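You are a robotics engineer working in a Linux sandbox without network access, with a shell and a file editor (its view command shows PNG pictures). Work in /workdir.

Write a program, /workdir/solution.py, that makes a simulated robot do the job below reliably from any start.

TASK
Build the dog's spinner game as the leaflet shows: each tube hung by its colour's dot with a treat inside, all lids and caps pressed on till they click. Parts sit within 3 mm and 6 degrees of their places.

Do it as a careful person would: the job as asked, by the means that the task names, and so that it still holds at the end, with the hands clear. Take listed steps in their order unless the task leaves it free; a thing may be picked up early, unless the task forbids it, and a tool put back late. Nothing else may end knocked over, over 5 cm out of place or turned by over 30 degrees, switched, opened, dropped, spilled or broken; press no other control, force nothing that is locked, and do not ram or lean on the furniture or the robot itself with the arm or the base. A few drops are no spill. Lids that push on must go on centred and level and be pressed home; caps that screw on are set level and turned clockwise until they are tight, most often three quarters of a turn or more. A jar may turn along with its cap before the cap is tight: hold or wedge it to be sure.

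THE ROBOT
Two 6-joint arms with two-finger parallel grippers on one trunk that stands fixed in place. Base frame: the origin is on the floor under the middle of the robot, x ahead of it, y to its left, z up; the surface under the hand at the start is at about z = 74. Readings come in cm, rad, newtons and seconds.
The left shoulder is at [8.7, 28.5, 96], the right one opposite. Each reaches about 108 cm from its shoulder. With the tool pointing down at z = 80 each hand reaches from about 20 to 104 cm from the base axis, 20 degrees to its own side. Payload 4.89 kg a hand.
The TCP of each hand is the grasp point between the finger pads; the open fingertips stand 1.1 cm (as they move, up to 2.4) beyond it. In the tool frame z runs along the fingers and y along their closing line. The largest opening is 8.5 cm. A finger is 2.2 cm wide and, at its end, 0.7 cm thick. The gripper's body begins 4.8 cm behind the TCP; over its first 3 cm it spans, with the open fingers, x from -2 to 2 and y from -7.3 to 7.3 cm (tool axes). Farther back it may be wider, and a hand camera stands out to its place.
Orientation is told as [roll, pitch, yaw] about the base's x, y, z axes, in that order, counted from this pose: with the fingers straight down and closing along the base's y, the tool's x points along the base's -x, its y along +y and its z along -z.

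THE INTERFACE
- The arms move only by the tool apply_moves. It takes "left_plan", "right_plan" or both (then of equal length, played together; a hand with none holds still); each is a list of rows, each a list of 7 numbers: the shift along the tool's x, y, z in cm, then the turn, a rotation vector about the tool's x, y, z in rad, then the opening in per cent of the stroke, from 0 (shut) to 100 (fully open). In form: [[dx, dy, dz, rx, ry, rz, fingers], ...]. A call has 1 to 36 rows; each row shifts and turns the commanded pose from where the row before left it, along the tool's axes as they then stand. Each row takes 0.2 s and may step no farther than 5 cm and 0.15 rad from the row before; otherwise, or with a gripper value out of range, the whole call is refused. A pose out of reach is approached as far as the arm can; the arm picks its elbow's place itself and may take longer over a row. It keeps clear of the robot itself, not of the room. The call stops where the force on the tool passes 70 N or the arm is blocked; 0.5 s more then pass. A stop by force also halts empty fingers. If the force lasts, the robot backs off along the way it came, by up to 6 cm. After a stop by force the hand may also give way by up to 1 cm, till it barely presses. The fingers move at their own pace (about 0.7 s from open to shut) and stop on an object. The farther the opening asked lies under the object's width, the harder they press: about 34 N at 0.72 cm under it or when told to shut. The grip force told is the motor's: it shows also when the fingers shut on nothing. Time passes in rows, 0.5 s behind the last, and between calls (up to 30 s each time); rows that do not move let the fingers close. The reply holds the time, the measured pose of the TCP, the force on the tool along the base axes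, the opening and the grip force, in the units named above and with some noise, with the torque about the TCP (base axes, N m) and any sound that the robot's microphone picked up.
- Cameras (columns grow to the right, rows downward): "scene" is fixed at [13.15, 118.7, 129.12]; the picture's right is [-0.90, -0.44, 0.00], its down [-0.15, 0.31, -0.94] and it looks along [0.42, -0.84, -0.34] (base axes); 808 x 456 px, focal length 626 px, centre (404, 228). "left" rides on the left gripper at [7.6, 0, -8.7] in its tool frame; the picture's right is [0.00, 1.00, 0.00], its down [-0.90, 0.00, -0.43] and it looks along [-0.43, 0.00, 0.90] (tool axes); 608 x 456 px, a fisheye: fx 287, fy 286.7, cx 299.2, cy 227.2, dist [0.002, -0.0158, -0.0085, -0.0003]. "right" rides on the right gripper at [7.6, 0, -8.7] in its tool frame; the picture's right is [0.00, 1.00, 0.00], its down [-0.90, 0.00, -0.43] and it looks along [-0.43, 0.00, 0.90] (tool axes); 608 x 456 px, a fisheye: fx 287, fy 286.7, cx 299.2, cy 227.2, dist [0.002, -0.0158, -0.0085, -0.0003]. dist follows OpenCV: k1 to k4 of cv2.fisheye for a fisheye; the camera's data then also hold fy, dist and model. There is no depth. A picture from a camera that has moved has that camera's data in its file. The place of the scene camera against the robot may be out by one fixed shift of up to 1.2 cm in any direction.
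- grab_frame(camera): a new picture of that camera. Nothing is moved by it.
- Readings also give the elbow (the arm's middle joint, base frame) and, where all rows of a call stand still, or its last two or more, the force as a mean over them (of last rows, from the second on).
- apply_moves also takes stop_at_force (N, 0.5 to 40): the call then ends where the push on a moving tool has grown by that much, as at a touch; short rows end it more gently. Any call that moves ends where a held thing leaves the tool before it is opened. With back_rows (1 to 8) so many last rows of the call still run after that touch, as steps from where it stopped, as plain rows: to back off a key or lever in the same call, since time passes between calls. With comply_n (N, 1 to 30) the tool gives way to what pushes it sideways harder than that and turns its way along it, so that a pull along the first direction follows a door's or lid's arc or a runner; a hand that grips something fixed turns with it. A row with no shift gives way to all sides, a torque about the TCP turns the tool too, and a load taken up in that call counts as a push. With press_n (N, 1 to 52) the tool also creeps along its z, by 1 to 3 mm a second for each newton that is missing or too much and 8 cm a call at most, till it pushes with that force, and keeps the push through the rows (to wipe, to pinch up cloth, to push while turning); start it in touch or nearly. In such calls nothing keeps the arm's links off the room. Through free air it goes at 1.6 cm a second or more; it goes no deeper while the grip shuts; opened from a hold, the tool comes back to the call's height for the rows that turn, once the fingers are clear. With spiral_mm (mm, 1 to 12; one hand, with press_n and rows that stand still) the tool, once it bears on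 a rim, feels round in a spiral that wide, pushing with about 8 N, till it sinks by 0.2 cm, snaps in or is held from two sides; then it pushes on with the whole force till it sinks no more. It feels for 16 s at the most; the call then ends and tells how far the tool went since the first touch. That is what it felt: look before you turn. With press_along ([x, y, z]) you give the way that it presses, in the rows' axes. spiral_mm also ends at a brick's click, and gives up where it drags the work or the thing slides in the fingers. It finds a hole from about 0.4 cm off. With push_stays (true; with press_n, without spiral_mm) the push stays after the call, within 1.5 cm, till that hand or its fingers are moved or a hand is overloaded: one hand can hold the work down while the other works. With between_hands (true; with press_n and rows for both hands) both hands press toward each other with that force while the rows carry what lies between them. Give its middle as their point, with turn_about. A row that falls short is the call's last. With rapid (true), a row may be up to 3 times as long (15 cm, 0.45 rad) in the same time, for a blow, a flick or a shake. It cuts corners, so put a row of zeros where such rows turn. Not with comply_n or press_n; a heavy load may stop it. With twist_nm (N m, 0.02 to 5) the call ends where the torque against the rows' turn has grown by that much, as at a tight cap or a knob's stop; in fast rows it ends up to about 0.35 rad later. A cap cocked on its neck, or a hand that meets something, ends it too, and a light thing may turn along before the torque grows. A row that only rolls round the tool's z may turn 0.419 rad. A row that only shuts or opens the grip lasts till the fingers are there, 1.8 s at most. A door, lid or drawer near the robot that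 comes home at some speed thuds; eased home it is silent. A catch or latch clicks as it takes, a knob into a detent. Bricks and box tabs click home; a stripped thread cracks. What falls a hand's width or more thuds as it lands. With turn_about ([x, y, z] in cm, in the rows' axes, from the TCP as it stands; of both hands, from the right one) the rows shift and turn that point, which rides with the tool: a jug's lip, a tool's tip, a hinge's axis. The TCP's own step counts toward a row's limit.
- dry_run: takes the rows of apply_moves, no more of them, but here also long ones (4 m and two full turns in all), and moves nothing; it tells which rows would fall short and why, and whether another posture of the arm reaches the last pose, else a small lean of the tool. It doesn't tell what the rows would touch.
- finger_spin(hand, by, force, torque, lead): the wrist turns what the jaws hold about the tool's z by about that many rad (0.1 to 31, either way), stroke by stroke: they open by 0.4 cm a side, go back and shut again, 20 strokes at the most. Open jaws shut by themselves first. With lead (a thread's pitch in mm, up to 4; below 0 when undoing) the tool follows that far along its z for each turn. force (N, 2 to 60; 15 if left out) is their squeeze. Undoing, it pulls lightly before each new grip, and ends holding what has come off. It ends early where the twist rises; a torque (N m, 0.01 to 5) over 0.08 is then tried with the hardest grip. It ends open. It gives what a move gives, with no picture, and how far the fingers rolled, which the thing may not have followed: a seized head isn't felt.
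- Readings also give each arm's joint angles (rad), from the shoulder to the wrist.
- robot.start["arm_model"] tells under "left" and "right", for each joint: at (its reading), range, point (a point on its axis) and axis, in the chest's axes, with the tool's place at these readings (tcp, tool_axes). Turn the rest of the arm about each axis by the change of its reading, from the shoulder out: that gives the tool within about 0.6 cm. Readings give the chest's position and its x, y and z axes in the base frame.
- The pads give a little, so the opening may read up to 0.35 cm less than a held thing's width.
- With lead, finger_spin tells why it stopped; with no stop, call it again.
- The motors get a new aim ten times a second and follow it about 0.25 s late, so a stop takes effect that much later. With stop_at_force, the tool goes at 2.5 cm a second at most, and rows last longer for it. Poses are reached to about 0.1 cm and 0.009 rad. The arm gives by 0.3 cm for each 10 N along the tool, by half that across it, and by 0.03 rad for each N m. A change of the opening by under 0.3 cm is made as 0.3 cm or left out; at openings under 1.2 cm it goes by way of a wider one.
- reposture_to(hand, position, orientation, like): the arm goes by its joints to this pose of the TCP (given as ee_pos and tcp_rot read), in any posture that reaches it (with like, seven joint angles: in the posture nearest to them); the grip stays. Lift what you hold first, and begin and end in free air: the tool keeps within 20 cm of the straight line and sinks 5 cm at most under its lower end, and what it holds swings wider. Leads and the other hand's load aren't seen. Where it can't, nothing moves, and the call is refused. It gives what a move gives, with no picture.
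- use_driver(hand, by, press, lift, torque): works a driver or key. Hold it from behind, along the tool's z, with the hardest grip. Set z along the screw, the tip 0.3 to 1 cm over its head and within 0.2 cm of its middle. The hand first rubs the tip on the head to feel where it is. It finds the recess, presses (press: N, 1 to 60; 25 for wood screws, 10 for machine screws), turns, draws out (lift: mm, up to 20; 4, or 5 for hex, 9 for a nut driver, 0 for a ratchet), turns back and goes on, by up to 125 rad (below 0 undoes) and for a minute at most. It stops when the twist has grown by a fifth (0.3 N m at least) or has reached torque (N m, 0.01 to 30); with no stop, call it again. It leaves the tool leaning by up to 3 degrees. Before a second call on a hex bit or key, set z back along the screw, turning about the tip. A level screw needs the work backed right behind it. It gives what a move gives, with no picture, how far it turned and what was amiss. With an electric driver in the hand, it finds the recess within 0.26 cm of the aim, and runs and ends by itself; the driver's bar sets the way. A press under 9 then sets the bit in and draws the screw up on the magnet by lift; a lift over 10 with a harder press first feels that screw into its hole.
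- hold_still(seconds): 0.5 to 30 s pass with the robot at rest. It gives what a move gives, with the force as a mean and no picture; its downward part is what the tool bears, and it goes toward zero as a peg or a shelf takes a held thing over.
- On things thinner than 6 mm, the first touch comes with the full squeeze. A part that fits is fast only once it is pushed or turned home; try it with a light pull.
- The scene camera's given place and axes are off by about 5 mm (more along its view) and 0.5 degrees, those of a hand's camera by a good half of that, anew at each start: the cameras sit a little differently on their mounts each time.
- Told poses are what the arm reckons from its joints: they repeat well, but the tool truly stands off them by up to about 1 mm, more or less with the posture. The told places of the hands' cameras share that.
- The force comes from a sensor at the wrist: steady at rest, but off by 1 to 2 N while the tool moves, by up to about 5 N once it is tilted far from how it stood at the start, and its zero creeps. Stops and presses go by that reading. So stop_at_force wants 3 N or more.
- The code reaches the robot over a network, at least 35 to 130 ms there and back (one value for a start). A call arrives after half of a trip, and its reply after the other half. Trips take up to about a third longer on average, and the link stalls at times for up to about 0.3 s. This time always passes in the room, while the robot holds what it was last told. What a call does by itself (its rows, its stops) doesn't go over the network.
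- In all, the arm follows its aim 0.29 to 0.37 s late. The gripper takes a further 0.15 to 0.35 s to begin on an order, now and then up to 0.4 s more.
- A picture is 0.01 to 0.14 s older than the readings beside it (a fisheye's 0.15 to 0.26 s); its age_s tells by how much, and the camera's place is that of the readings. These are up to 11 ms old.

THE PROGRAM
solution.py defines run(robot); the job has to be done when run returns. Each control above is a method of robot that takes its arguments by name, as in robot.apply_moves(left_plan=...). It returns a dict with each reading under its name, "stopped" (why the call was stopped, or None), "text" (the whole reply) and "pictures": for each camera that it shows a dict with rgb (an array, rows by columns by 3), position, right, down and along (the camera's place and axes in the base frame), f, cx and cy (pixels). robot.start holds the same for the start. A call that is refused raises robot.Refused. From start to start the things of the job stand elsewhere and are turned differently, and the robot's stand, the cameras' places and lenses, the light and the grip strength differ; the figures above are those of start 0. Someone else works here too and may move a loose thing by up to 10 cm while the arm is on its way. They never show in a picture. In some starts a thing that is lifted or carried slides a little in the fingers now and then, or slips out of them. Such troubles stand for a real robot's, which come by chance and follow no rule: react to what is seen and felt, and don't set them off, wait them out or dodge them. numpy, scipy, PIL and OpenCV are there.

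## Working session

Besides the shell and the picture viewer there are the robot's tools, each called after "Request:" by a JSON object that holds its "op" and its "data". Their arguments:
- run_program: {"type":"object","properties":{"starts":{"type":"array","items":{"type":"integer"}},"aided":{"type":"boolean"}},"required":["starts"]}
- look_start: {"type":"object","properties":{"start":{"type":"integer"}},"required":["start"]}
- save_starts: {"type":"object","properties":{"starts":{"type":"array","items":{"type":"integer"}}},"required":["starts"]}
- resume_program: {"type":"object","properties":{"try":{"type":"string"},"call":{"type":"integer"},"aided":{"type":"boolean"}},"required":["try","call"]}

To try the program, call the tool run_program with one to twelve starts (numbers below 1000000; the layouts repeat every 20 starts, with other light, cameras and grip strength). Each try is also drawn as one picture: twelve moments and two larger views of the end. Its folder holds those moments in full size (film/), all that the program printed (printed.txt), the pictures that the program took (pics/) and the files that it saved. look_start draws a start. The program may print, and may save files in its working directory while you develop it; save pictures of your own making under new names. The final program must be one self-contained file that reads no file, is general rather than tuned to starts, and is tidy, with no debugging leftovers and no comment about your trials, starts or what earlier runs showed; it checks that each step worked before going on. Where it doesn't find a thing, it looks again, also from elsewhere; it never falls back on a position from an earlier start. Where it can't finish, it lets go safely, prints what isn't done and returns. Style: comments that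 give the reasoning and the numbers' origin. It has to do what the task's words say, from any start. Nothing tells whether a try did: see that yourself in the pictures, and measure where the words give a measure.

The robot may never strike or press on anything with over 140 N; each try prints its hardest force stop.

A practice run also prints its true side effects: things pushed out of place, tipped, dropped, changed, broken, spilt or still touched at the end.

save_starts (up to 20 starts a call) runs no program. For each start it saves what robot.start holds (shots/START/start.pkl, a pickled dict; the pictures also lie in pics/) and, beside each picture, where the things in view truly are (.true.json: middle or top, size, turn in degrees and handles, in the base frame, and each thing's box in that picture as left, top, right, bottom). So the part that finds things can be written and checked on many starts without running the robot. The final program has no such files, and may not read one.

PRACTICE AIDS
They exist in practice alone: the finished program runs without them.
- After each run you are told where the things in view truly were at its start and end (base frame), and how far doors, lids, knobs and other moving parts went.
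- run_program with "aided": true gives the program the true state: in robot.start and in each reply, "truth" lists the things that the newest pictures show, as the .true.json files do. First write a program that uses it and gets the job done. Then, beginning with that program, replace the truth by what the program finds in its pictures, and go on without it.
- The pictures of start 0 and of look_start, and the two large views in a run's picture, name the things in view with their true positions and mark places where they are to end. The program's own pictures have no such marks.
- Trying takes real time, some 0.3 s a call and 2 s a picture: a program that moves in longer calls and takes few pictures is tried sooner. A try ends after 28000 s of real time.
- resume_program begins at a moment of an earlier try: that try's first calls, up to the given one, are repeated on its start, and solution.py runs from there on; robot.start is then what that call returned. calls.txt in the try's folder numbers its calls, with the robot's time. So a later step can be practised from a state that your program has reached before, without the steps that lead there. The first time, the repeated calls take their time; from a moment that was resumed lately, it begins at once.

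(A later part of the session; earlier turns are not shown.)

```bash
cd /workdir && cat src/a_geometry.py src/b_vision.py
```

```text
"""Builds the dog's spinner game in the leaflet's order: posts, tubes, treats, lids, caps.

Lengths are in cm, forces in N and angles in rad unless a name says otherwise. A pose is a
4 x 4 matrix. Every part is found with the hand cameras by fitting the edges of its model to
the pictures, and is measured anew by the arm that handles it just before it is touched.
"""
import functools
import itertools
from dataclasses import dataclass

import cv2
import numpy as np
from scipy import ndimage
from scipy.spatial import ConvexHull
from scipy.spatial.transform import Rotation

# ---------------------------------------------------------------------------- poses

DOWN = np.diag([-1.0, 1.0, -1.0])  # the tool's axes at roll = pitch = yaw = 0
UP = np.array([0.0, 0.0, 1.0])
DEG = np.pi / 180


def pose(shift=(0, 0, 0), turn=(0, 0, 0)):
    """The pose with this origin and this rotation vector."""
    T = np.eye(4)
    T[:3, :3] = Rotation.from_rotvec(turn).as_matrix()
    T[:3, 3] = shift
    return T


def level(shift, yaw):
    return pose(shift, (0, 0, yaw))


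def tool_pose(at, yaw, lean=0.0):
    """The hand turned by yaw, then leant about its closing line; lean > 0 lowers the camera."""
    T = level(at, yaw) @ pose(turn=(0, -lean, 0))
    T[:3, :3] = T[:3, :3] @ DOWN
    return T


def yaw_and_lean(T):
    """The inverse of tool_pose, for a closing line that is about level."""
    yaw = np.arctan2(-T[0, 1], T[1, 1])
    return yaw, np.arctan2(T[0, 2] * np.cos(yaw) + T[1, 2] * np.sin(yaw), -T[2, 2])


def inverse(T):
    return np.linalg.inv(T)


def carry(T, points):
    return np.asarray(points, float) @ T[:3, :3].T + T[:3, 3]


def raised(T, height):
    return pose((0, 0, height)) @ T


def spun(T, angle, about):
    """The pose turned about the upright through a point."""
    return level(about, angle) @ pose(-np.asarray(about)) @ T


def heading(yaw):
    return np.array([np.cos(yaw), np.sin(yaw), 0])


def yaw_of(direction):
    return np.arctan2(direction[1], direction[0])


def wrap(angle, period=2 * np.pi):
    return (angle + period / 2) % period - period / 2


def unit(v):
    return v / (np.linalg.norm(v, axis=-1, keepdims=True) + 1e-12)


def angle_between(a, b):
    return np.arccos(np.clip(a @ b, -1, 1))


def grid(*axes):
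    """All combinations of the axes' values, one in each row."""
    return np.stack(np.meshgrid(*axes, indexing='ij'), -1).reshape(-1, len(axes))


# ---------------------------------------------------------------------------- shapes


def box(x, y, z):
    return grid(x, y, z).astype(float)


def circle(radius, z, count=48):
    a = np.arange(count) * 2 * np.pi / count
    return np.stack([radius * np.cos(a), radius * np.sin(a), z + 0 * a], -1)


def lathe(*profile, count=48):
    """The corners of a round solid from its (radius, z) outline."""
    return np.vstack([circle(radius, z, count) for radius, z in profile])


def rectangle(half_x, half_y, z):
    return np.array([[-half_x, -half_y, z], [half_x, -half_y, z], [half_x, half_y, z], [-half_x, half_y, z]])


class Solid:
    """A convex body, given by its corners."""

    def __init__(self, corners):
        self.corners = np.asarray(corners, float)
        self.hull = ConvexHull(self.corners)
        self.planes = np.unique(self.hull.equations.round(6), axis=0)

    def distance(self, points):
        """How far points lie outside the farthest face; below 0 inside."""
        return (points @ self.planes[:, :3].T + self.planes[:, 3]).max(-1)

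    def hides(self, points, eye, margin):
        """Whether the solid, grown by margin, cuts the line from each point to the eye."""
        start = points @ self.planes[:, :3].T + self.planes[:, 3] - margin
        end = self.planes[:, :3] @ eye + self.planes[:, 3] - margin
        crossing = start / (start - end + 1e-12)
        enters = np.where(start > 0, np.where(end > 0, 1, crossing), 0).max(1)
        leaves = np.where((start <= 0) & (end > 0), crossing, 1).min(1)
        return enters < leaves

    def edges(self):
        """Each edge's two ends and the normals of its two faces."""
        normals = self.hull.equations[:, :3]
        for face, others in enumerate(self.hull.neighbors):
            for k, other in enumerate(others):
                if other > face and normals[face] @ normals[other] < 0.99999:
                    a, b = self.corners[np.delete(self.hull.simplices[face], k)]
                    yield a, b, normals[face], normals[other]


def along(a, b, spacing):
    count = max(1, round(np.linalg.norm(b - a) / spacing))
    return a + ((np.arange(count) + 0.5) / count)[:, None] * (b - a)


class Shape:
    """A union of solids, with closed outlines (hole rims, dots) that show from above or from below."""

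    def __init__(self, solids, above=(), below=(), spacing=0.2):
        self.solids = [Solid(corners) for corners in solids]
        self.corners = np.vstack([solid.corners for solid in self.solids])
        self.low, self.high = self.corners.min(0), self.corners.max(0)
        self.centre = (self.low + self.high) / 2
        self.radius = np.linalg.norm(self.corners - self.centre, axis=1).max()
        rows = []
        for solid in self.solids:
            for a, b, n1, n2 in solid.edges():
                points = along(a, b, spacing)
                for other in self.solids:  # where two solids meet flush, no edge shows
                    if other is not solid:
                        points = points[other.distance(points) > 0.01]
                rows += [[p, unit(b - a), n1, n2] for p in points]
        for mark, normal in [(mark, UP) for mark in above] + [(mark, -UP) for mark in below]:
            for a, b in zip(mark, np.roll(mark, -1, 0)):
                rows += [[p, unit(b - a), normal, normal] for p in along(a, b, spacing)]
        self.points, self.tangents, self.n1, self.n2 = np.array(rows).transpose(1, 0, 2)
        self.in_hollow = self.solids[0].distance(self.points) < -0.1

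    def outline(self, eye):
        """Points and tangents of the lines that show from the eye (in the shape's own axes)."""
        ray = eye - self.points
        front1, front2 = (self.n1 * ray).sum(1) > 0, (self.n2 * ray).sum(1) > 0
        bend = (self.n1 * self.n2).sum(1)
        rounded = (bend > 0.8) & (bend < 1)  # a facet of a round face shows only as a silhouette
        shown = (front1 != front2) | (front1 & ~rounded)
        tangents = np.where(rounded[:, None], unit(np.cross(self.n1 + self.n2, ray)), self.tangents)[shown]
        points = self.points[shown]
        clear = ~self.hides(points, eye, -0.03) | self.in_hollow[shown]
        return points[clear], tangents[clear]

    def hides(self, points, eye, margin):
        ray = eye - points
        nearest = np.clip(((self.centre - points) * ray).sum(1) / (ray * ray).sum(1), 0, 1)
        near = np.linalg.norm(points + nearest[:, None] * ray - self.centre, axis=1) < self.radius + 0.5
        hidden = np.zeros(len(points), bool)
        if near.any():
            hidden[near] = np.any([solid.hides(points[near], eye, margin) for solid in self.solids], 0)
        return hidden


# The game's parts, measured in close pictures. Each origin is the middle of the underside.
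# The board's x runs along its slots; posts, tubes and caps are placed with their x along it.
BOARD_TOP = 2.6
SLOT_FLOOR = 1.0
SLOT_X = (-11.7, -3.9, 3.9, 11.7)
DOT_X = (-7.8, 0.0, 7.8)
DOT_Y = -4.6
POST_TOP = 11.2
FORK_FLOOR = 9.0
TUBE_TOP = 9.2
PIN_Z, PIN_RADIUS = 6.0, 0.4
TREAT_RADIUS = 1.1
SKIRT = 1.0  # how far a lid or a cap reaches down over what it closes
SKIRT_RADIUS = 2.2  # inside a lid, 1 mm clear of the tube
# Tubes and lids look round, but to the jaws they have twelve flats, with a corner on their x axis.
FACET = 30 * DEG


def post_solids():
    """Two prongs of full length, their tips bevelled by 1.5 mm, and the web between them."""
    outline = [(0.5, 0), (2.0, 0), (2.1, 0.1), (2.1, POST_TOP - 0.15), (1.95, POST_TOP),
               (0.65, POST_TOP), (0.5, POST_TOP - 0.15)]
    prong = np.array([(x, y, z) for x in (-0.9, 0.9) for y, z in outline])
    return [prong, prong * [1, -1, 1], box((-0.9, 0.9), (-0.5, 0.5), (0, FORK_FLOOR))]


def cap_solid():
    """A box of 2.5 x 4.9 x 1.7 with its upper edges rounded by 2 mm."""
    rounding = [rectangle(1.05 + 0.2 * np.cos(a), 2.25 + 0.2 * np.cos(a), 1.5 + 0.2 * np.sin(a))
                for a in np.linspace(0, np.pi / 2, 4)]
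    return np.vstack([rectangle(1.25, 2.45, 0)] + rounding)


def tube_solids():
    """The tube, and on either side a hub and a pin."""
    stubs = [lathe((radius, 1.9 * side), (radius, reach * side), count=24)[:, [2, 0, 1]] + [0, 0, PIN_Z]
             for side in (1, -1) for radius, reach in ((0.7, 2.95), (PIN_RADIUS, 3.8))]
    return [lathe((2.1, 0), (2.1, TUBE_TOP))] + stubs


SHAPES = {
    'board': Shape([box((-16, 16), (-7, 7), (0, BOARD_TOP))],
                   [rectangle(0.93, 2.13, BOARD_TOP) + [x, 0, 0] for x in SLOT_X]
                   + [circle(1.19, BOARD_TOP, 20) + [x, DOT_Y, 0] for x in DOT_X], spacing=0.5),
    'post': Shape(post_solids()),
    'tube': Shape(tube_solids(), [circle(1.8, TUBE_TOP)]),
    'treat': Shape([lathe(*[(TREAT_RADIUS * np.sin(a), TREAT_RADIUS * (1 - np.cos(a)))
                            for a in np.linspace(0.1, np.pi - 0.1, 16)], count=32)]),
    'lid': Shape([lathe((2.45, 0), (2.45, 1.3), (2.35, 1.4))], [circle(1.2, 1.4, 36)],
                 [circle(SKIRT_RADIUS, 0), circle(1.2, SKIRT, 36)]),
    'cap': Shape([cap_solid()], below=[rectangle(1.0, 2.2, 0)]),
}


def resting(kind, turn):
    """The pose of a part that is turned so and lies on the plane z = 0, its middle over the origin."""
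    shape, T = SHAPES[kind], pose(turn=turn)
    return pose((*-carry(T, shape.centre)[:2], -carry(T, shape.corners)[:, 2].min())) @ T


# How a part can come to rest: as it is laid out, or turned about its x or y by so many degrees.
# 76 and 104 are for one end propped up on the board or on a small part.
RESTS = {kind: [resting(kind, (x * DEG, y * DEG, 0)) for x, y in [(0, 0)] + turns] for kind, turns in {
    'post': [(0, 90), (90, 0), (0, 76), (0, 104)],
    'tube': [(90, 0), (76, 0), (104, 0)],
    'treat': [],
    'lid': [(180, 0), (90, 0)],
    'cap': [(180, 0), (90, 0), (0, 90)],
}.items()}

# ---------------------------------------------------------------------------- the hand

STROKE = 8.53
CAMERA = (7.6, 0, -8.7)


def fingertip(opening):
    """How far the fingertips stand beyond the TCP: each swings on a 5.75 cm link as it closes."""
    return 1.1 + np.sqrt(5.75 ** 2 - (3.7 - (STROKE - opening) / 2) ** 2) - 4.4


def hand_solids(opening):
    """The fingers' pads and links and the gripper's body, in the tool's axes."""
    tip, y = fingertip(opening), opening / 2
    pad = np.vstack([box((-1.1, 1.1), (y, y + 0.75), [tip]), box((-1.1, 1.1), (y, y + 1.35), [tip - 3.75])])
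    links = np.vstack([box((-1.95, 1.95), (y + 0.1, y + 1.5), [tip - 3.6]),
                       box((-1.4, 1.4), [y + 3.1], [tip - 5.1]),
                       box((-1.95, 1.95), (0.7, max(y + 3.1, 5.5)), [-6.5])])
    body = [box((-2, 2), (-3.75, 3.75), (-5.2, -7)), lathe((3.75, -6.8), (3.75, -14), count=16)]
    return [pad, pad * [1, -1, 1], links, links * [1, -1, 1]] + body


# ---------------------------------------------------------------------------- pictures


class View:
    """One picture of a hand camera, with where that hand and its fingers stood."""

    def __init__(self, picture, arm):
        self.arm, self.tool = arm, arm.measured()
        # The camera's told place is off by a shift that is fixed in the base frame. The mean of how
        # it stands to the told TCP gives that shift, and then the TCP at the moment of the picture.
        arm.offsets.append(picture['position'] - carry(self.tool, CAMERA))
        position = picture['position'] - np.mean(arm.offsets, 0)
        self.tool[:3, 3] = position - self.tool[:3, :3] @ CAMERA
        self.fingers = [Solid(corners) for corners in hand_solids(arm.opening())]
        self.rgb = np.asarray(picture['rgb'])
        self.focal = np.array([picture['f'], picture['fy']])
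        self.centre = np.array([picture['cx'], picture['cy']])
        self.dist = picture['dist']
        axes = np.column_stack([picture['right'], picture['down'], picture['along']])
        self.told = pose(position, Rotation.from_matrix(axes).as_rotvec())

    def camera(self):
        return self.told @ pose(self.arm.mount[:3], self.arm.mount[3:])

    def pixels(self, points):
        """OpenCV's fisheye model, for points in the camera's axes."""
        r = np.hypot(points[..., 0], points[..., 1]) + 1e-9
        theta = np.arctan2(r, points[..., 2])
        t2, k = np.minimum(theta, 1.3) ** 2, self.dist
        bent = theta * (1 + t2 * (k[0] + t2 * (k[1] + t2 * (k[2] + t2 * k[3]))))
        return points[..., :2] * (bent / r)[..., None] * self.focal + self.centre

    def project(self, points):
        return self.pixels(carry(inverse(self.camera()), points))

    def framed(self, uv):
        """Within the picture and the lens's circle, which is about one focal length in radius."""
        return ((uv[..., 1] > 3) & (uv[..., 1] < self.rgb.shape[0] - 4)
                & (np.linalg.norm((uv - self.centre) / self.focal, axis=-1) < 0.97))

    def shows(self, points, others):
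        """Which points (base frame) are in the picture, behind neither a finger nor another part."""
        eye = self.camera()[:3, 3]
        shown = self.framed(self.project(points))
        to_tool = inverse(self.tool)
        for solid in self.fingers:
            shown &= ~solid.hides(carry(to_tool, points), carry(to_tool, eye), 0.05)
        for shape, T in others:
            shown &= ~shape.hides(carry(inverse(T), points), carry(inverse(T), eye), 0.1)
        return shown

    def colours(self, uv):
        uv = np.asarray(uv, np.float32)
        return cv2.remap(self.rgb.astype(np.float32), uv[..., 0], uv[..., 1], cv2.INTER_CUBIC)


def visible_outline(shape, in_camera, view, others):
    """The pixels of the shape's outline that show, their normals, and their points on the shape."""
    points, tangents = shape.outline(inverse(in_camera)[:3, 3])
    shown = view.shows(carry(view.camera() @ in_camera, points), others)
    points, tangents = points[shown], tangents[shown]
    uv = view.pixels(carry(in_camera, points))
    return uv, unit(view.pixels(carry(in_camera, points + 0.01 * tangents)) - uv)[:, ::-1] * [1, -1], points


STEP = 0.25  # pixels between the samples across an edge


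def edge_strength(view, uv, normals, reach):
    """The change of colour per pixel along each normal, every STEP from -reach to reach."""
    across = np.arange(-reach - 3, reach + 3 + STEP / 2, STEP)
    tangents = normals[:, ::-1] * [1, -1]
    line = uv[:, None] + across[:, None] * normals[:, None]
    colours = np.mean([view.colours(line + k * tangents[:, None]) for k in (-1, 0, 1)], 0)
    slope = ndimage.gaussian_filter1d(colours, 0.7 / STEP, axis=1, order=1) / STEP
    trim = round(3 / STEP)
    return np.linalg.norm(slope, axis=-1)[:, trim:-trim]


EDGE_FLOOR = 4.0  # grey levels per pixel; the cameras' grain stays below this


def nearest_edges(strength, expected, window):
    """For each profile, the offset (pixels) of its best peak near the expected one, or NaN."""
    offsets = (np.arange(strength.shape[1]) - (strength.shape[1] - 1) / 2)[1:-1] * STEP
    left, mid, right = strength[:, :-2], strength[:, 1:-1], strength[:, 2:]
    miss = (offsets - expected[:, None]) / window
    peaks = (mid > left) & (mid >= right) & (mid > EDGE_FLOOR) & (abs(miss) < 1)
    best = (peaks * np.sqrt(mid) * np.exp(-miss ** 2)).argmax(1)
    rows = np.arange(len(best))
    a, b, c = left[rows, best], mid[rows, best], right[rows, best]
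    return np.where(peaks[rows, best], offsets[best] + STEP * (a - c) / (2 * (a - 2 * b + c) - 1e-9), np.nan)


def best_offset(strength, slopes, spread):
    """The change of parameters within +-spread that lays the most model points on edges.

    Trying the whole range keeps the fit from settling on a nearby parallel edge or a shadow.
    """
    score = ndimage.gaussian_filter1d(strength / (strength + 4 * EDGE_FLOOR), 0.6 / STEP, axis=1)
    rows, last = np.arange(len(score))[:, None], score.shape[1] - 1
    random = np.random.default_rng(0)
    leaders = np.zeros((1, len(spread)))
    for scale in (1, 0.3, 0.1):
        tries = leaders[random.integers(len(leaders), size=1500)]
        tries = np.vstack([leaders, tries + random.uniform(-scale, scale, tries.shape) * spread])
        index = np.clip(np.rint(slopes @ tries.T / STEP + last / 2), 0, last).astype(int)
        leaders = tries[np.argsort(-score[rows, index].mean(0))[:8]]
    return leaders[0]


def align(shape, views, placed, spread, others=(), stiff=1.0):
    """Fits parameters so that the shape's outline lies on the edges in the views.

    placed(parameters, view) gives the shape's pose in the view's camera axes. The parameters
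    start at 0 and are sought within about +-spread. Gives them, and the share of the visible
    outline that lies on an edge in each view (NaN where too little of it shows).
    """
    spread = np.asarray(spread, float)
    d = np.zeros(len(spread))
    for search, window in ((1, 2.0), (0.3, 1.5), (0, 1.2)):
        strengths, slopes = [], []
        for view in views:
            uv, normals, points = visible_outline(shape, placed(d, view), view, others)
            slopes.append(np.column_stack([
                ((view.pixels(carry(placed(d + 1e-4 * e, view), points)) - uv) * normals).sum(1) / 1e-4
                for e in np.eye(len(d))]))
            strengths.append((view, uv, normals))
        counts = [len(s) for s in slopes]
        slopes = np.vstack(slopes)
        if len(slopes) < 12:
            return d, np.full(len(views), np.nan)
        reach = int(min(40, search * np.linalg.norm(slopes * spread, axis=1).max())) + 3
        strength = np.vstack([edge_strength(view, uv, normals, reach) for view, uv, normals in strengths if len(uv)])
        few = slice(None, None, 1 + len(slopes) // 500)
        change = best_offset(strength[few], slopes[few], search * spread) if search else 0 * d
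        found = nearest_edges(strength, slopes @ change, window)
        J, r = slopes[np.isfinite(found)], found[np.isfinite(found)]
        # Neighbouring points err alike, so each counts as if it were good to only 2 pixels.
        prior = np.diag((2.0 * stiff / spread) ** 2)
        for _ in range(6):
            weight = 1 / (1 + ((r - J @ change) / (window / 3)) ** 2)
            change = np.linalg.solve(J.T * weight @ J + prior, J.T * weight @ r - prior @ d)
        d = d + change
    on_edge = np.split(abs(found - slopes @ change) < 0.8, np.cumsum(counts)[:-1])
    return d, np.array([hits.mean() if len(hits) >= 12 else np.nan for hits in on_edge])


def fit(shape, T, views, spread, others=(), about=None, stiff=1.0):
    """The pose near T that fits the views, and the mean share of its outline that was found.

    spread is how far it may be off: three shifts and three turns in the axes of the pose
    `about` (the shape's own if left out); 0 holds that one fixed.
    """
    about = T if about is None else about
    free = np.flatnonzero(spread)
    rest = inverse(about) @ T

    def moved(d):
        change = np.zeros(6)
        change[free] = d
        return about @ pose(change[:3], change[3:]) @ rest

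    to_camera = {view: inverse(view.camera()) for view in views}
    d, support = align(shape, views, lambda d, view: to_camera[view] @ moved(d), np.array(spread)[free], others, stiff)
    return moved(d), np.nanmean(support) if np.isfinite(support).any() else np.nan


def calibrate(arm, views, T, others):
    """Finds how the arm's camera sits on its mount from views of the board; gives the board's pose."""
    def moved(d):
        return T @ level(d[:3], d[3])

    def placed(d, view):
        mount = arm.mount + d[4:]
        return inverse(view.told @ pose(mount[:3], mount[3:])) @ moved(d)

    # The cameras' told places are off by about 3 mm (more along the view) and 0.3 degrees.
    spread = [0.3, 0.3, 0.15, 0.015, 0.3, 0.3, 0.5, 0.008, 0.008, 0.008]
    d, support = align(SHAPES['board'], views, placed, spread, others)
    arm.mount = arm.mount + d[4:]
    return moved(d), np.nanmean(support)
```

```bash
cd /workdir && cat src/c_finding.py
```

```text
# ---------------------------------------------------------------------------- finding things

UNSEEN, GREY, WHITE, BROWN, RED, YELLOW, BLUE, GREEN, OTHER = range(9)
CELL = 0.4
# The part of the room that the arms can reach with the hand pointing down.
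XS, YS = np.arange(28, 108, CELL), np.arange(-72, 64, CELL)


def tints(rgb):
    """ln(red / green) and ln(blue / green): unlike brightness, these hardly change with shade."""
    logs = np.log(np.maximum(rgb, 0) + 6.0)
    return logs[..., [0, 2]] - logs[..., [1]]


def table_tint(views, table):
    """One camera's colour cast: the commonest tint in front of the robot is the grey table's."""
    points = grid(np.arange(45, 86), np.arange(-40, 31), [table])
    found = np.vstack([tints(view.colours(view.project(points)[None])[0][view.shows(points, ())]) for view in views])
    counts, u, v = np.histogram2d(*found.T, bins=120, range=[(-0.6, 0.6)] * 2)
    i, j = np.unravel_index(ndimage.gaussian_filter(counts, 3).argmax(), counts.shape)
    return np.array([u[i], v[j]]) + 0.005


@functools.lru_cache(maxsize=64)
def colour_classes(view):
    """Each pixel's class. The limits lie midway between the tints measured on the things."""
    rgb = cv2.GaussianBlur(view.rgb.astype(np.float32), (0, 0), 0.7)
    u, v = np.moveaxis(tints(rgb) - view.arm.cast, -1, 0)
    u = np.where(rgb[..., 0] > 248, np.maximum(u, 0.06), u)  # a clipped channel reads too low
    v = np.where(rgb[..., 2] > 248, np.maximum(v, 0), v)
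    green = np.ascontiguousarray(view.rgb[..., 1])
    neutral = (abs(u) < 0.1) & (abs(v) < 0.14)
    bright = rgb[..., 1] > 1.17 * cv2.medianBlur(green, 81)  # against the table around it
    classes = np.select(
        [u > 0.62, (v < -0.68) & (u > -0.2), (u < -0.15) & (v > 0.15), (u < -0.25) & (v < -0.15),
         neutral & bright, neutral, (u > 0.05) & (v < -0.12)],
        [RED, YELLOW, BLUE, GREEN, WHITE, GREY, BROWN], OTHER).astype(np.uint8)
    for solid in view.fingers:
        edges = np.vstack([np.linspace(a, b, 8) for a, b, _, _ in solid.edges()])
        corners = cv2.convexHull(view.project(carry(view.tool, edges)).astype(np.int32))
        cv2.fillConvexPoly(classes, corners, UNSEEN)
    pixels = grid(*map(np.arange, classes.shape))[:, ::-1]
    classes[~view.framed(pixels).reshape(classes.shape)] = UNSEEN
    return classes


def sample(image, uv):
    uv = np.asarray(uv, np.float32)
    return cv2.remap(image, uv[..., 0], uv[..., 1], cv2.INTER_NEAREST)


def shifted(layer, offset):
    """The map whose value at each cell is the layer's at that cell plus the offset."""
    M = np.array([[1, 0, -offset[1] / CELL], [0, 1, -offset[0] / CELL]])
    return cv2.warpAffine(layer, M, layer.shape[::-1])


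# Points that lie within each part, where every picture must show its colour, and points just
# beside it, which many pictures see past. A lid's sides are as dark as the table; its top counts.
PROBES = {
    'board': (grid(np.linspace(-15, 15, 9), (-6, 3.5, 6), [2.5]),
              np.vstack([grid(np.linspace(-15, 15, 9), (-8.5, 8.5), [2.5]), grid((-17.5, 17.5), (-5, 0, 5), [2.5])])),
    'post': (grid((-0.6, 0.6), (-1.7, 1.7), (1, 4, 7, 10.5)),
             np.vstack([grid((-1.7, 1.7), (-1.5, 1.5), (1, 7, 10.5)), grid([0], (-2.9, 2.9), (1, 7, 10.5))])),
    'tube': (np.vstack([lathe((1.6, 1), (1.6, 4), (1.6, 8.5), count=6), grid((-2.6, -2.3, 2.3, 2.6), [0], [6])]),
             np.vstack([lathe((3, 1), (3, 8.5), count=6), grid([0], (-2.6, 2.6), [6])])),
    'treat': (np.vstack([circle(0.6, 1, 6), [[0, 0, 1]]]), circle(1.9, 1, 8)),
    'lid': (circle(1.8, 1.5, 12), np.vstack([circle(3.3, 1.5, 8), circle(0.4, 1.5, 4)])),
    'cap': (grid((-0.8, 0.8), (-2, 0, 2), (0.5, 1.5)),
            np.vstack([grid((-2, 2), (-1.8, 0, 1.8), [1.5]), grid((-0.6, 0.6), (-3.2, 3.2), [1.5])])),
}


def is_round(kind, T):
    """Whether a part in this pose looks the same when it is turned about the upright."""
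    return kind == 'treat' or kind == 'lid' and abs(T[2, 2]) > 0.9


def probes(kind, rest):
    """The points within and beside a part that rests so."""
    inside, beside = (carry(rest, points) for points in PROBES[kind])
    if abs(rest[2, 2]) < 0.9:
        x, y, z = carry(rest, SHAPES[kind].corners).max(0)
        ring = rectangle(x + 0.9, y + 0.9, z)
        beside = np.vstack([along(ring[k - 1], ring[k], 3) for k in range(4)])
    return inside, beside


def turned_to_pins(T, views, others):
    """The tube's pose, turned about its axis to where its hubs and pins show best."""
    def score(turn):
        tried = T @ level((0, 0, 0), turn)
        strengths = [0.0]
        for view in views:
            in_camera = inverse(view.camera()) @ tried
            uv, normals, points = visible_outline(SHAPES['tube'], in_camera, view, others)
            stubs = abs(points[:, 0]) > 2.2
            if stubs.any():
                strengths.extend(edge_strength(view, uv[stubs], normals[stubs], 0.5).max(1))
        return np.mean(np.sqrt(strengths))

    return T @ level((0, 0, 0), max(np.arange(-90, 90, 5) * DEG, key=score))


def covered(things, margin):
    """The cells that lie under these shapes or within the margin of them."""
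    cells = grid(XS, YS)
    mask = np.zeros(len(cells), bool)
    for shape, T in things:
        outline = ConvexHull(carry(T, shape.corners)[:, :2]).equations
        near = np.linalg.norm(cells - T[:2, 3], axis=1) < 2 * shape.radius + margin
        mask[near] |= (cells[near] @ outline[:, :2].T + outline[:, 2]).max(1) < margin
    return mask.reshape(len(XS), len(YS))


class Survey:
    """Pictures from all over the table, merged into level maps of what colour is where."""

    def __init__(self, views, table):
        self.views, self.table = views, table
        self.classes = {view: colour_classes(view) for view in views}
        self.layers = {}

    def cell_pixels(self, view, height):
        return view.project(grid(XS, YS, [self.table + height])).reshape(len(XS), len(YS), 2)

    def share(self, colour, height):
        """For each cell at this height, the share of the pictures that show the colour there."""
        height = round(height * 2) / 2
        if height not in self.layers:
            self.layers[height] = np.array([sample(self.classes[view], self.cell_pixels(view, height))
                                            for view in self.views])
        layer = self.layers[height]
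        return ((layer == colour).sum(0) / ((layer != UNSEEN).sum(0) + 0.3)).astype(np.float32)

    def table_top(self):
        """The cells of the table: the hull of the grey patches over 100 cm2, and a 2 cm wooden rim."""
        patches, _ = ndimage.label(ndimage.binary_opening(self.share(GREY, 0) > 0.5, iterations=2))
        cells = np.argwhere((patches > 0) & (np.bincount(patches.ravel())[patches] * CELL ** 2 > 100))
        top = np.zeros(patches.shape, np.uint8)
        cv2.fillConvexPoly(top, cv2.convexHull(cells[:, ::-1].astype(np.int32)), 1)
        return ndimage.binary_dilation(top, iterations=round(2 / CELL))

    def clutter(self):
        """Cells where hardly a picture shows the table or its rim: something stands there."""
        bare = self.share(GREY, 0) + self.share(BROWN, 0)
        return ndimage.binary_opening(bare < 0.15) & self.table_top()

    def candidates(self, kind, colour, rest, area, count):
        """The likeliest poses of a part that lies in the area in the way that `rest` gives."""
        if not area.any():
            return []
        inside, beside = probes(kind, rest)
        weighted = [(p, 1 / len(inside)) for p in inside] + [(p, -0.8 / len(beside)) for p in beside]
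        shares = {z: self.share(colour, z) for z in {p[2] for p, _ in weighted}}
        yaws = np.arange(0, 1 if is_round(kind, rest) else 180, 5 if kind == 'board' else 10) * DEG
        if abs(rest[2, 2]) < 0.9:
            yaws = np.concatenate([yaws, yaws + np.pi])
        scores = np.array([sum(weight * shifted(shares[p[2]], carry(level((0, 0, 0), yaw), p))
                               for p, weight in weighted) for yaw in yaws])
        best = scores.max(0) * area
        peaks = np.argwhere((best == ndimage.maximum_filter(best, 7)) & (best > 0.2))
        peaks = sorted(peaks, key=lambda cell: -best[tuple(cell)])[:count]
        return [level((XS[i], YS[j], self.table), yaws[scores[:, i, j].argmax()]) @ rest for i, j in peaks]

    def nearest_views(self, kind, T, others):
        """The four nearest pictures that show most of a part in this pose."""
        points = carry(T, PROBES[kind][0])
        views = [view for view in self.views if view.shows(points, others).mean() > 0.6]
        return sorted(views, key=lambda view: np.linalg.norm(view.camera()[:3, 3] - points.mean(0)))[:4]

    def judge(self, kind, colour, T, others):
        """Fits a candidate to its nearest pictures. Gives its pose and a grade from 0 to 1."""
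        shape, views = SHAPES[kind], self.nearest_views(kind, T, others)
        if not views:
            return T, 0.0

        def refit(T, spread):
            return fit(shape, T, views, spread, others, about=level(carry(T, shape.centre), 0))

        T, support = refit(T, (0.6, 0.6, 0, 0, 0, 0 if is_round(kind, T) else 0.4 / shape.radius + 0.05))
        if kind == 'tube' and support > 0.4:
            T, support = refit(turned_to_pins(T, views, others), (0.3, 0.3, 0, 0, 0, 0.05))
        if T[2, 2] < 0.9 and support > 0.25:  # what has fallen may lie askew on something
            askew, better = refit(T, (0.3, 0.3, 0.6, 0.15, 0.15, 0.05 * (not is_round(kind, T))))
            if better > support + 0.08:
                T, support = askew, better
        points = carry(T, PROBES[kind][0])
        seen = np.concatenate([sample(self.classes[view], view.project(points)[None])[0][view.shows(points, others)]
                               for view in views] + [[OTHER]])
        # A lid or cap that lies on its back shows all that it shows upright, and its hollow besides.
        return T, (np.nan_to_num(support) + 0.08 * (T[2, 2] < -0.9)) * np.mean(seen == colour)

    def search(self, kind, colour, places, count, others):
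        """Poses and grades of parts that lie apart, the best first. places holds (rest, area) pairs."""
        shape, tried, found = SHAPES[kind], [], []
        for rest, area in places:
            for T in self.candidates(kind, colour, rest, area, count):
                turns = (0, np.pi) if abs(T[2, 2]) < 0.9 else (0,)  # the colours don't tell its ends apart
                tried += [self.judge(kind, colour, spun(T, turn, carry(T, shape.centre)), others) for turn in turns]
        for T, grade in sorted(tried, key=lambda entry: -entry[1]):
            within = carry(T, np.vstack([PROBES[kind][0], shape.centre]))
            if all(Solid(carry(U, shape.corners)).distance(within).min() > 0.2 for U, _ in found):
                found.append((T, grade))
        return found

    def wall(self, board):
        """The x of the card stands' foot: a long step from grey to white behind the board."""
        layers = []
        for view in self.views:
            uv = self.cell_pixels(view, 0)
            neutral = np.isin(sample(self.classes[view], uv), (GREY, WHITE))
            shade = np.where(neutral, np.log(view.colours(uv)[..., 1].clip(1)), np.nan)
            layers.append((shade[3:] - shade[:-3]).clip(-0.3, 0.3)[:, abs(YS - board[1, 3]) < 40])
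        layers = np.array(layers)
        step = (np.nansum(layers, 0) / np.isfinite(layers).sum(0).clip(1)).mean(1) * (XS[3:] > board[0, 3] + 7)
        return XS[step.argmax() + 1] if step.max() > 0.05 else XS[-1]
```

```bash
cd /workdir && cat src/d_arm.py src/e_plan.py
```

```text
# ---------------------------------------------------------------------------- the arms


class Setback(Exception):
    """A step did not work or something is not where it was. The table is looked over anew."""


class Arm:
    """One arm. The robot's rows are relative, so this keeps track of the pose that it aims at."""

    def __init__(self, robot, name):
        self.robot, self.name = robot, name
        self.side = 1 if name == 'left' else -1
        self.readings = robot.start
        self.aim = self.measured()
        self.asked = self.opening()
        self.heard = ''
        self.offsets = []  # for each picture, how the camera's told place stood to the told TCP
        self.mount = np.zeros(6)  # how the camera stands off its told pose
        self.cast = None  # the camera's colour cast
        self.load = self.load_pose = None  # the part in the fingers, and its pose in the tool's axes
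        self.taken_at = None  # the tool's pose when it took the load
        self.base = np.array(robot.start['arm_model'][name]['point'][0]) + robot.start['chest position']

    def measured(self):
        T = pose(self.readings[self.name + '_ee_pos'])
        T[:3, :3] = Rotation.from_euler('xyz', self.readings[self.name + '_tcp_rot']).as_matrix() @ DOWN
        return T

    def opening(self):
        return self.readings[self.name + '_opening']

    def squeeze(self):
        return self.readings[self.name + '_grip_force']

    def force(self):
        return np.array(self.readings.get(self.name + '_mean force', self.readings[self.name + '_ft_force']))

    def look(self):
        return View(self.robot.grab_frame(camera=self.name)['pictures'][self.name], self)

    # The lengths below are those of robot.start['arm_model']: the wrist's centre lies 24.2 behind
    # the TCP, 13.3 beside the arm's plane and 10 beyond the forearm; the two long links make 81.7.

    def bearing(self, T):
        """The direction of the arm's plane, and the wrist's centre as seen from the shoulder."""
        wrist = T[:3, 3] - 24.2 * T[:3, 2] - self.base
        aside = np.arcsin(min(1, 13.3 / np.hypot(*wrist[:2])))
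        return np.arctan2(wrist[1], wrist[0]) + self.side * aside, wrist

    def wrist_joints(self, T):
        """The centres of the wrist's three housings, from the hand back to the forearm."""
        bearing, wrist = self.bearing(T)
        normal = heading(bearing + np.pi / 2)
        middle = wrist - 10 * unit(np.cross(T[:3, 2], normal))
        return self.base + [wrist, middle, middle - (wrist @ normal) * normal]

    def slack(self, T):
        """By how many cm the arm could stretch farther in this pose; below 0 if it can't take it."""
        wrist, middle, forearm = self.wrist_joints(T)
        if angle_between(T[:3, 0], unit(middle - wrist)) > 163 * DEG:  # the last joint ends at 175
            return -1.0
        return 80.5 - np.linalg.norm(forearm - self.base)

    def body(self, T, *openings):
        """Points on the hand, at these openings, and on the wrist."""
        hand = carry(T, np.vstack([hand_points(round(opening, 1)) for opening in openings]))
        return np.vstack([hand, *(self.wrist_joints(T)[:, None] + HOUSING)])

    def between(self, start, goal, step):
        """Poses along a straight line. The hand turns the way round that its last joint allows."""
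        ends = []
        for T in (start, goal):
            (yaw, lean), bearing = yaw_and_lean(T), self.bearing(T)[0]
            ends.append(np.array([*T[:3, 3], bearing + wrap(yaw - bearing), lean]))
        change = ends[1] - ends[0]
        count = int(np.ceil(max(np.linalg.norm(change[:3]) / step, np.linalg.norm(change[3:]) / 0.12, 1)))
        inner = [ends[0] + change * k / count for k in range(1, count)]
        return [tool_pose(p[:3], p[3], p[4]) for p in inner] + [goal]

    def move(self, *goals, opening=None, step=4.0, touch=None):
        """Goes through the poses. Gives why it stopped early, or None.

        With touch, it goes slowly and stops where the push on the tool has grown by that much.
        """
        if opening is not None:
            self.asked = float(np.clip(opening, 0, STROKE))
        poses = [self.aim]
        for goal in goals:
            poses += self.between(poses[-1], goal, step)
        poses += [poses[-1]] * 2  # the arm follows 0.35 s late; two still rows let it arrive
        options = {'stop_at_force': touch} if touch else {}
        self.heard = ''
        for first in range(0, len(poses) - 1, 36):
            stretch = poses[first:first + 37]
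            steps = [inverse(a) @ b for a, b in zip(stretch, stretch[1:])]
            rows = [np.round([*T[:3, 3], *Rotation.from_matrix(T[:3, :3]).as_rotvec(), 100 * self.asked / STROKE], 6)
                    .tolist() for T in steps]
            self.readings = self.robot.apply_moves(**{self.name + '_plan': rows}, **options)
            self.heard += str(self.readings.get('heard') or '')
            self.aim = stretch[-1]
            stopped = self.readings['stopped']
            if stopped:
                self.aim = self.measured()
                if 'left the tool' in stopped and not self.load:  # the empty fingers only came off something
                    return self.move(*goals[-1:], step=step, touch=touch)
                return stopped
        return None

    def feel_in(self):
        """Feels round in a spiral, pressing straight down, until the load sinks into its seat."""
        still = [0.0] * 6 + [100 * self.asked / STROKE]
        self.readings = self.robot.apply_moves(**{self.name + '_plan': [still] * 2}, press_n=10, spiral_mm=5,
                                               press_along=(-self.aim[2, :3]).round(6).tolist())
        self.heard = str(self.readings.get('heard') or '')
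        self.aim = self.measured()

    def go(self, *goals, **how):
        """A move through free air that has to arrive."""
        stopped = self.move(*goals, **how)
        miss = inverse(self.aim) @ self.measured()
        # Poses are reached to 1 mm and 0.009 rad; beyond that it is the tracked aim that is off.
        if np.linalg.norm(miss[:3, 3]) > 0.15 or Rotation.from_matrix(miss[:3, :3]).magnitude() > 0.012:
            self.aim = self.measured()
        if stopped or np.linalg.norm(miss[:3, 3]) > 1.5:
            raise Setback(f'the {self.name} arm did not arrive: {stopped}')


# ---------------------------------------------------------------------------- free space

FINE = 0.2
MARGINS = (0.2, 0.4, 0.8, 1.4, 2.2)
STAND_HEIGHT, STAND_SLOPE = 27.0, 5.3  # the steeper card stand's top is 5 cm behind its foot
CLUTTER_HEIGHT = 2.5  # the other kits' pieces on the table are about 2 cm high
HOUSING = lathe((2, -5.7), (4.2, -4.2), (6, 0), count=16)  # the lower half of a ball round a wrist joint


@functools.lru_cache(maxsize=None)
def hand_points(opening):
    """Points on the fingers, the gripper, its camera and the wrist, in the tool's axes."""
    behind = [box((3, 9.6), (-2.2, 2.2), (-7.2, -12.5)), lathe((4.5, -14), (5.5, -29), count=12)]
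    points = []
    for k, corners in enumerate(hand_solids(opening) + behind):
        faces = corners[ConvexHull(corners).simplices]
        points += [corners] + [along(face[i - 1], face[i], 0.5 if k < 2 else 1.5) for face in faces for i in range(3)]
    return np.unique(np.vstack(points).round(2), axis=0)


class Room:
    """A map of how high things stand. What is clear of it at one height is clear straight above."""

    def __init__(self, things, clutter, wall, table):
        self.table = table
        size = (round(len(YS) * CELL / FINE), round(len(XS) * CELL / FINE))
        heights = CLUTTER_HEIGHT * cv2.resize(clutter.astype(np.float32), size)
        x = XS[0] + FINE * np.arange(size[1])
        heights = np.maximum(heights, ((x - wall + 0.5) * STAND_SLOPE).clip(0, STAND_HEIGHT)[:, None]).astype(np.float32)
        solids = [carry(T, solid.corners) for shape, T in things for solid in shape.solids]
        for corners in solids:
            footprint = np.zeros(heights.shape, np.float32)
            outline = cv2.convexHull(np.column_stack(self.cells(corners, heights.shape)[::-1]).astype(np.int32))
            cv2.fillConvexPoly(footprint, outline, float(corners[:, 2].max() - table))
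            heights = np.maximum(heights, footprint)
        disks = [cv2.getStructuringElement(cv2.MORPH_ELLIPSE, (2 * round(m / FINE) + 1,) * 2) for m in MARGINS]
        self.heights = np.array([cv2.dilate(heights, disk) for disk in disks])

    @staticmethod
    def cells(points, shape):
        cells = np.rint((points[:, :2] - [XS[0], YS[0]]) / FINE).astype(int)
        return cells[:, 0].clip(0, shape[0] - 1), cells[:, 1].clip(0, shape[1] - 1)

    def clearance(self, points):
        """How many of the MARGINS the points keep from everything; 0 if they touch."""
        i, j = self.cells(points, self.heights.shape[1:])
        return int((points[:, 2] - self.table > self.heights[:, i, j] + 0.15).all(1).sum())


# ---------------------------------------------------------------------------- parts and grips

STAGES = ('post', 'tube', 'treat', 'lid', 'cap')  # the leaflet's order
COUNTS = {'post': 4, 'tube': 3, 'treat': 3, 'lid': 3, 'cap': 4}
COLOURS = {'post': BROWN, 'treat': BROWN, 'lid': WHITE, 'cap': GREEN}
# Where a part is gripped: the height of that point on its axis, and how far behind the fingertips it lies.
GRIPS = {'post': (9.1, 1.9), 'tube': (7.4, 1.9), 'treat': (1.1, 0.7), 'lid': (0.85, 0.55), 'cap': (0.85, 0.55)}
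LYING_TUBE_GRIP = (8.3, 0.55)  # here the fingers close along the pins, so they keep above the hubs
LEANS = np.array([0, 10, -10, 18, -18, 26, -26, 34]) * DEG
# A quarter turn begins at one of these leans and ends at the other side's. Beyond 45 degrees
# one way the camera comes down on the table, and beyond 55 the other way the wrist does.
TURNING_LEANS = np.array([-55, -50, -45, 45, 40, 35]) * DEG
GAPS = (1.0, 0.45)  # between each finger and the part, on the way down: the usual and a tight one
RELEASE_GAP = 0.5
CRAMPED = (np.inf, 6, 3, 1, 0.3, 0)  # the cost of a pose by how many MARGINS it keeps


@dataclass(eq=False)
class Part:
    kind: str
    colour: int
    pose: np.ndarray
    place: int = None  # its number along the board once it is fitted

    @property
    def shape(self):
        return SHAPES[self.kind]

    @property
    def upright(self):
        return self.kind == 'treat' or self.pose[2, 2] > 0.97

    @property
    def round(self):
        return is_round(self.kind, self.pose)

    def middle(self):
        return carry(self.pose, self.shape.centre)

    def hold(self):
        """The point at which it is gripped, and how far behind the fingertips that lies."""
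        height, depth = LYING_TUBE_GRIP if self.kind == 'tube' and not self.upright else GRIPS[self.kind]
        return carry(self.pose, (0, 0, height)), depth

    def closing_lines(self):
        """The level directions along which the fingers can close on it, with its width there."""
        size = self.shape.high - self.shape.low
        if self.round:
            lines = [(heading(a), size[1]) for a in np.arange(0, 180, 15) * DEG]
        elif self.kind in ('post', 'cap'):
            lines = [(self.pose[:3, k], size[k]) for k in (0, 1) if abs(self.pose[2, k]) < 0.6]
        elif self.upright:  # on the flats next to crosswise: on its corners a tube can roll in the jaws
            lines = [(heading(yaw_of(self.pose[:3, 1]) + turn), 4.1) for turn in (FACET / 2, -FACET / 2)]
        else:
            lines = [(np.cross(self.pose[:3, 2], UP), size[1])]
        return [(sign * heading(yaw_of(line)), width) for line, width in lines for sign in (1, -1)]

    def rest_nearest(self, T):
        """The way of resting, over the origin, that takes the least turn from the pose T."""
        up = T[2, :3]  # the upright in the part's own axes
        if self.kind in ('tube', 'lid') and abs(up[2]) < 0.7:
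            wanted = unit(up * [1, 1, 0])
        else:
            wanted = np.sign(up) * (abs(up) == abs(up).max())
        turned = T @ pose(turn=unit(np.cross(wanted, up)) * angle_between(wanted, up))
        return resting(self.kind, Rotation.from_matrix(turned[:3, :3]).as_rotvec())


@dataclass
class Grip:
    """One way to take a part."""
    arm: Arm
    part: Part
    tool: np.ndarray
    width: float
    opening: float
    cost: float

    def in_hand(self):
        return inverse(self.tool) @ self.part.pose


@dataclass
class Plan:
    """A grip, and the poses to which it takes the part and the tool: at a place on the board or on the table."""
    grip: Grip
    goal: np.ndarray
    tool: np.ndarray
    cost: float
    place: int = None


def lift_for_tips(T, width, floor):
    """How much higher the tool must stand for its fingertips to keep 2.5 mm off the floor."""
    return max(0, floor + 0.25 - carry(T, box((-1.1, 1.1), [0], [fingertip(width)]))[:, 2].min())


def gripping_pose(part, closing, width, lean):
    """The tool's pose with the pads on the part's grip point, as far as what it lies on allows."""
    point, depth = part.hold()
    T = tool_pose(point, yaw_of(closing) - np.pi / 2, lean) @ pose((0, 0, depth - fingertip(width)))
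    return raised(T, lift_for_tips(T, width, carry(part.pose, part.shape.corners)[:, 2].min()))


def turned_to_closing(goal, in_hand, closing):
    """The goal of a round part, turned about the upright so that the fingers close along `closing`."""
    return spun(goal, yaw_of(closing) - yaw_of((goal @ inverse(in_hand))[:3, 1]), goal[:3, 3])
```

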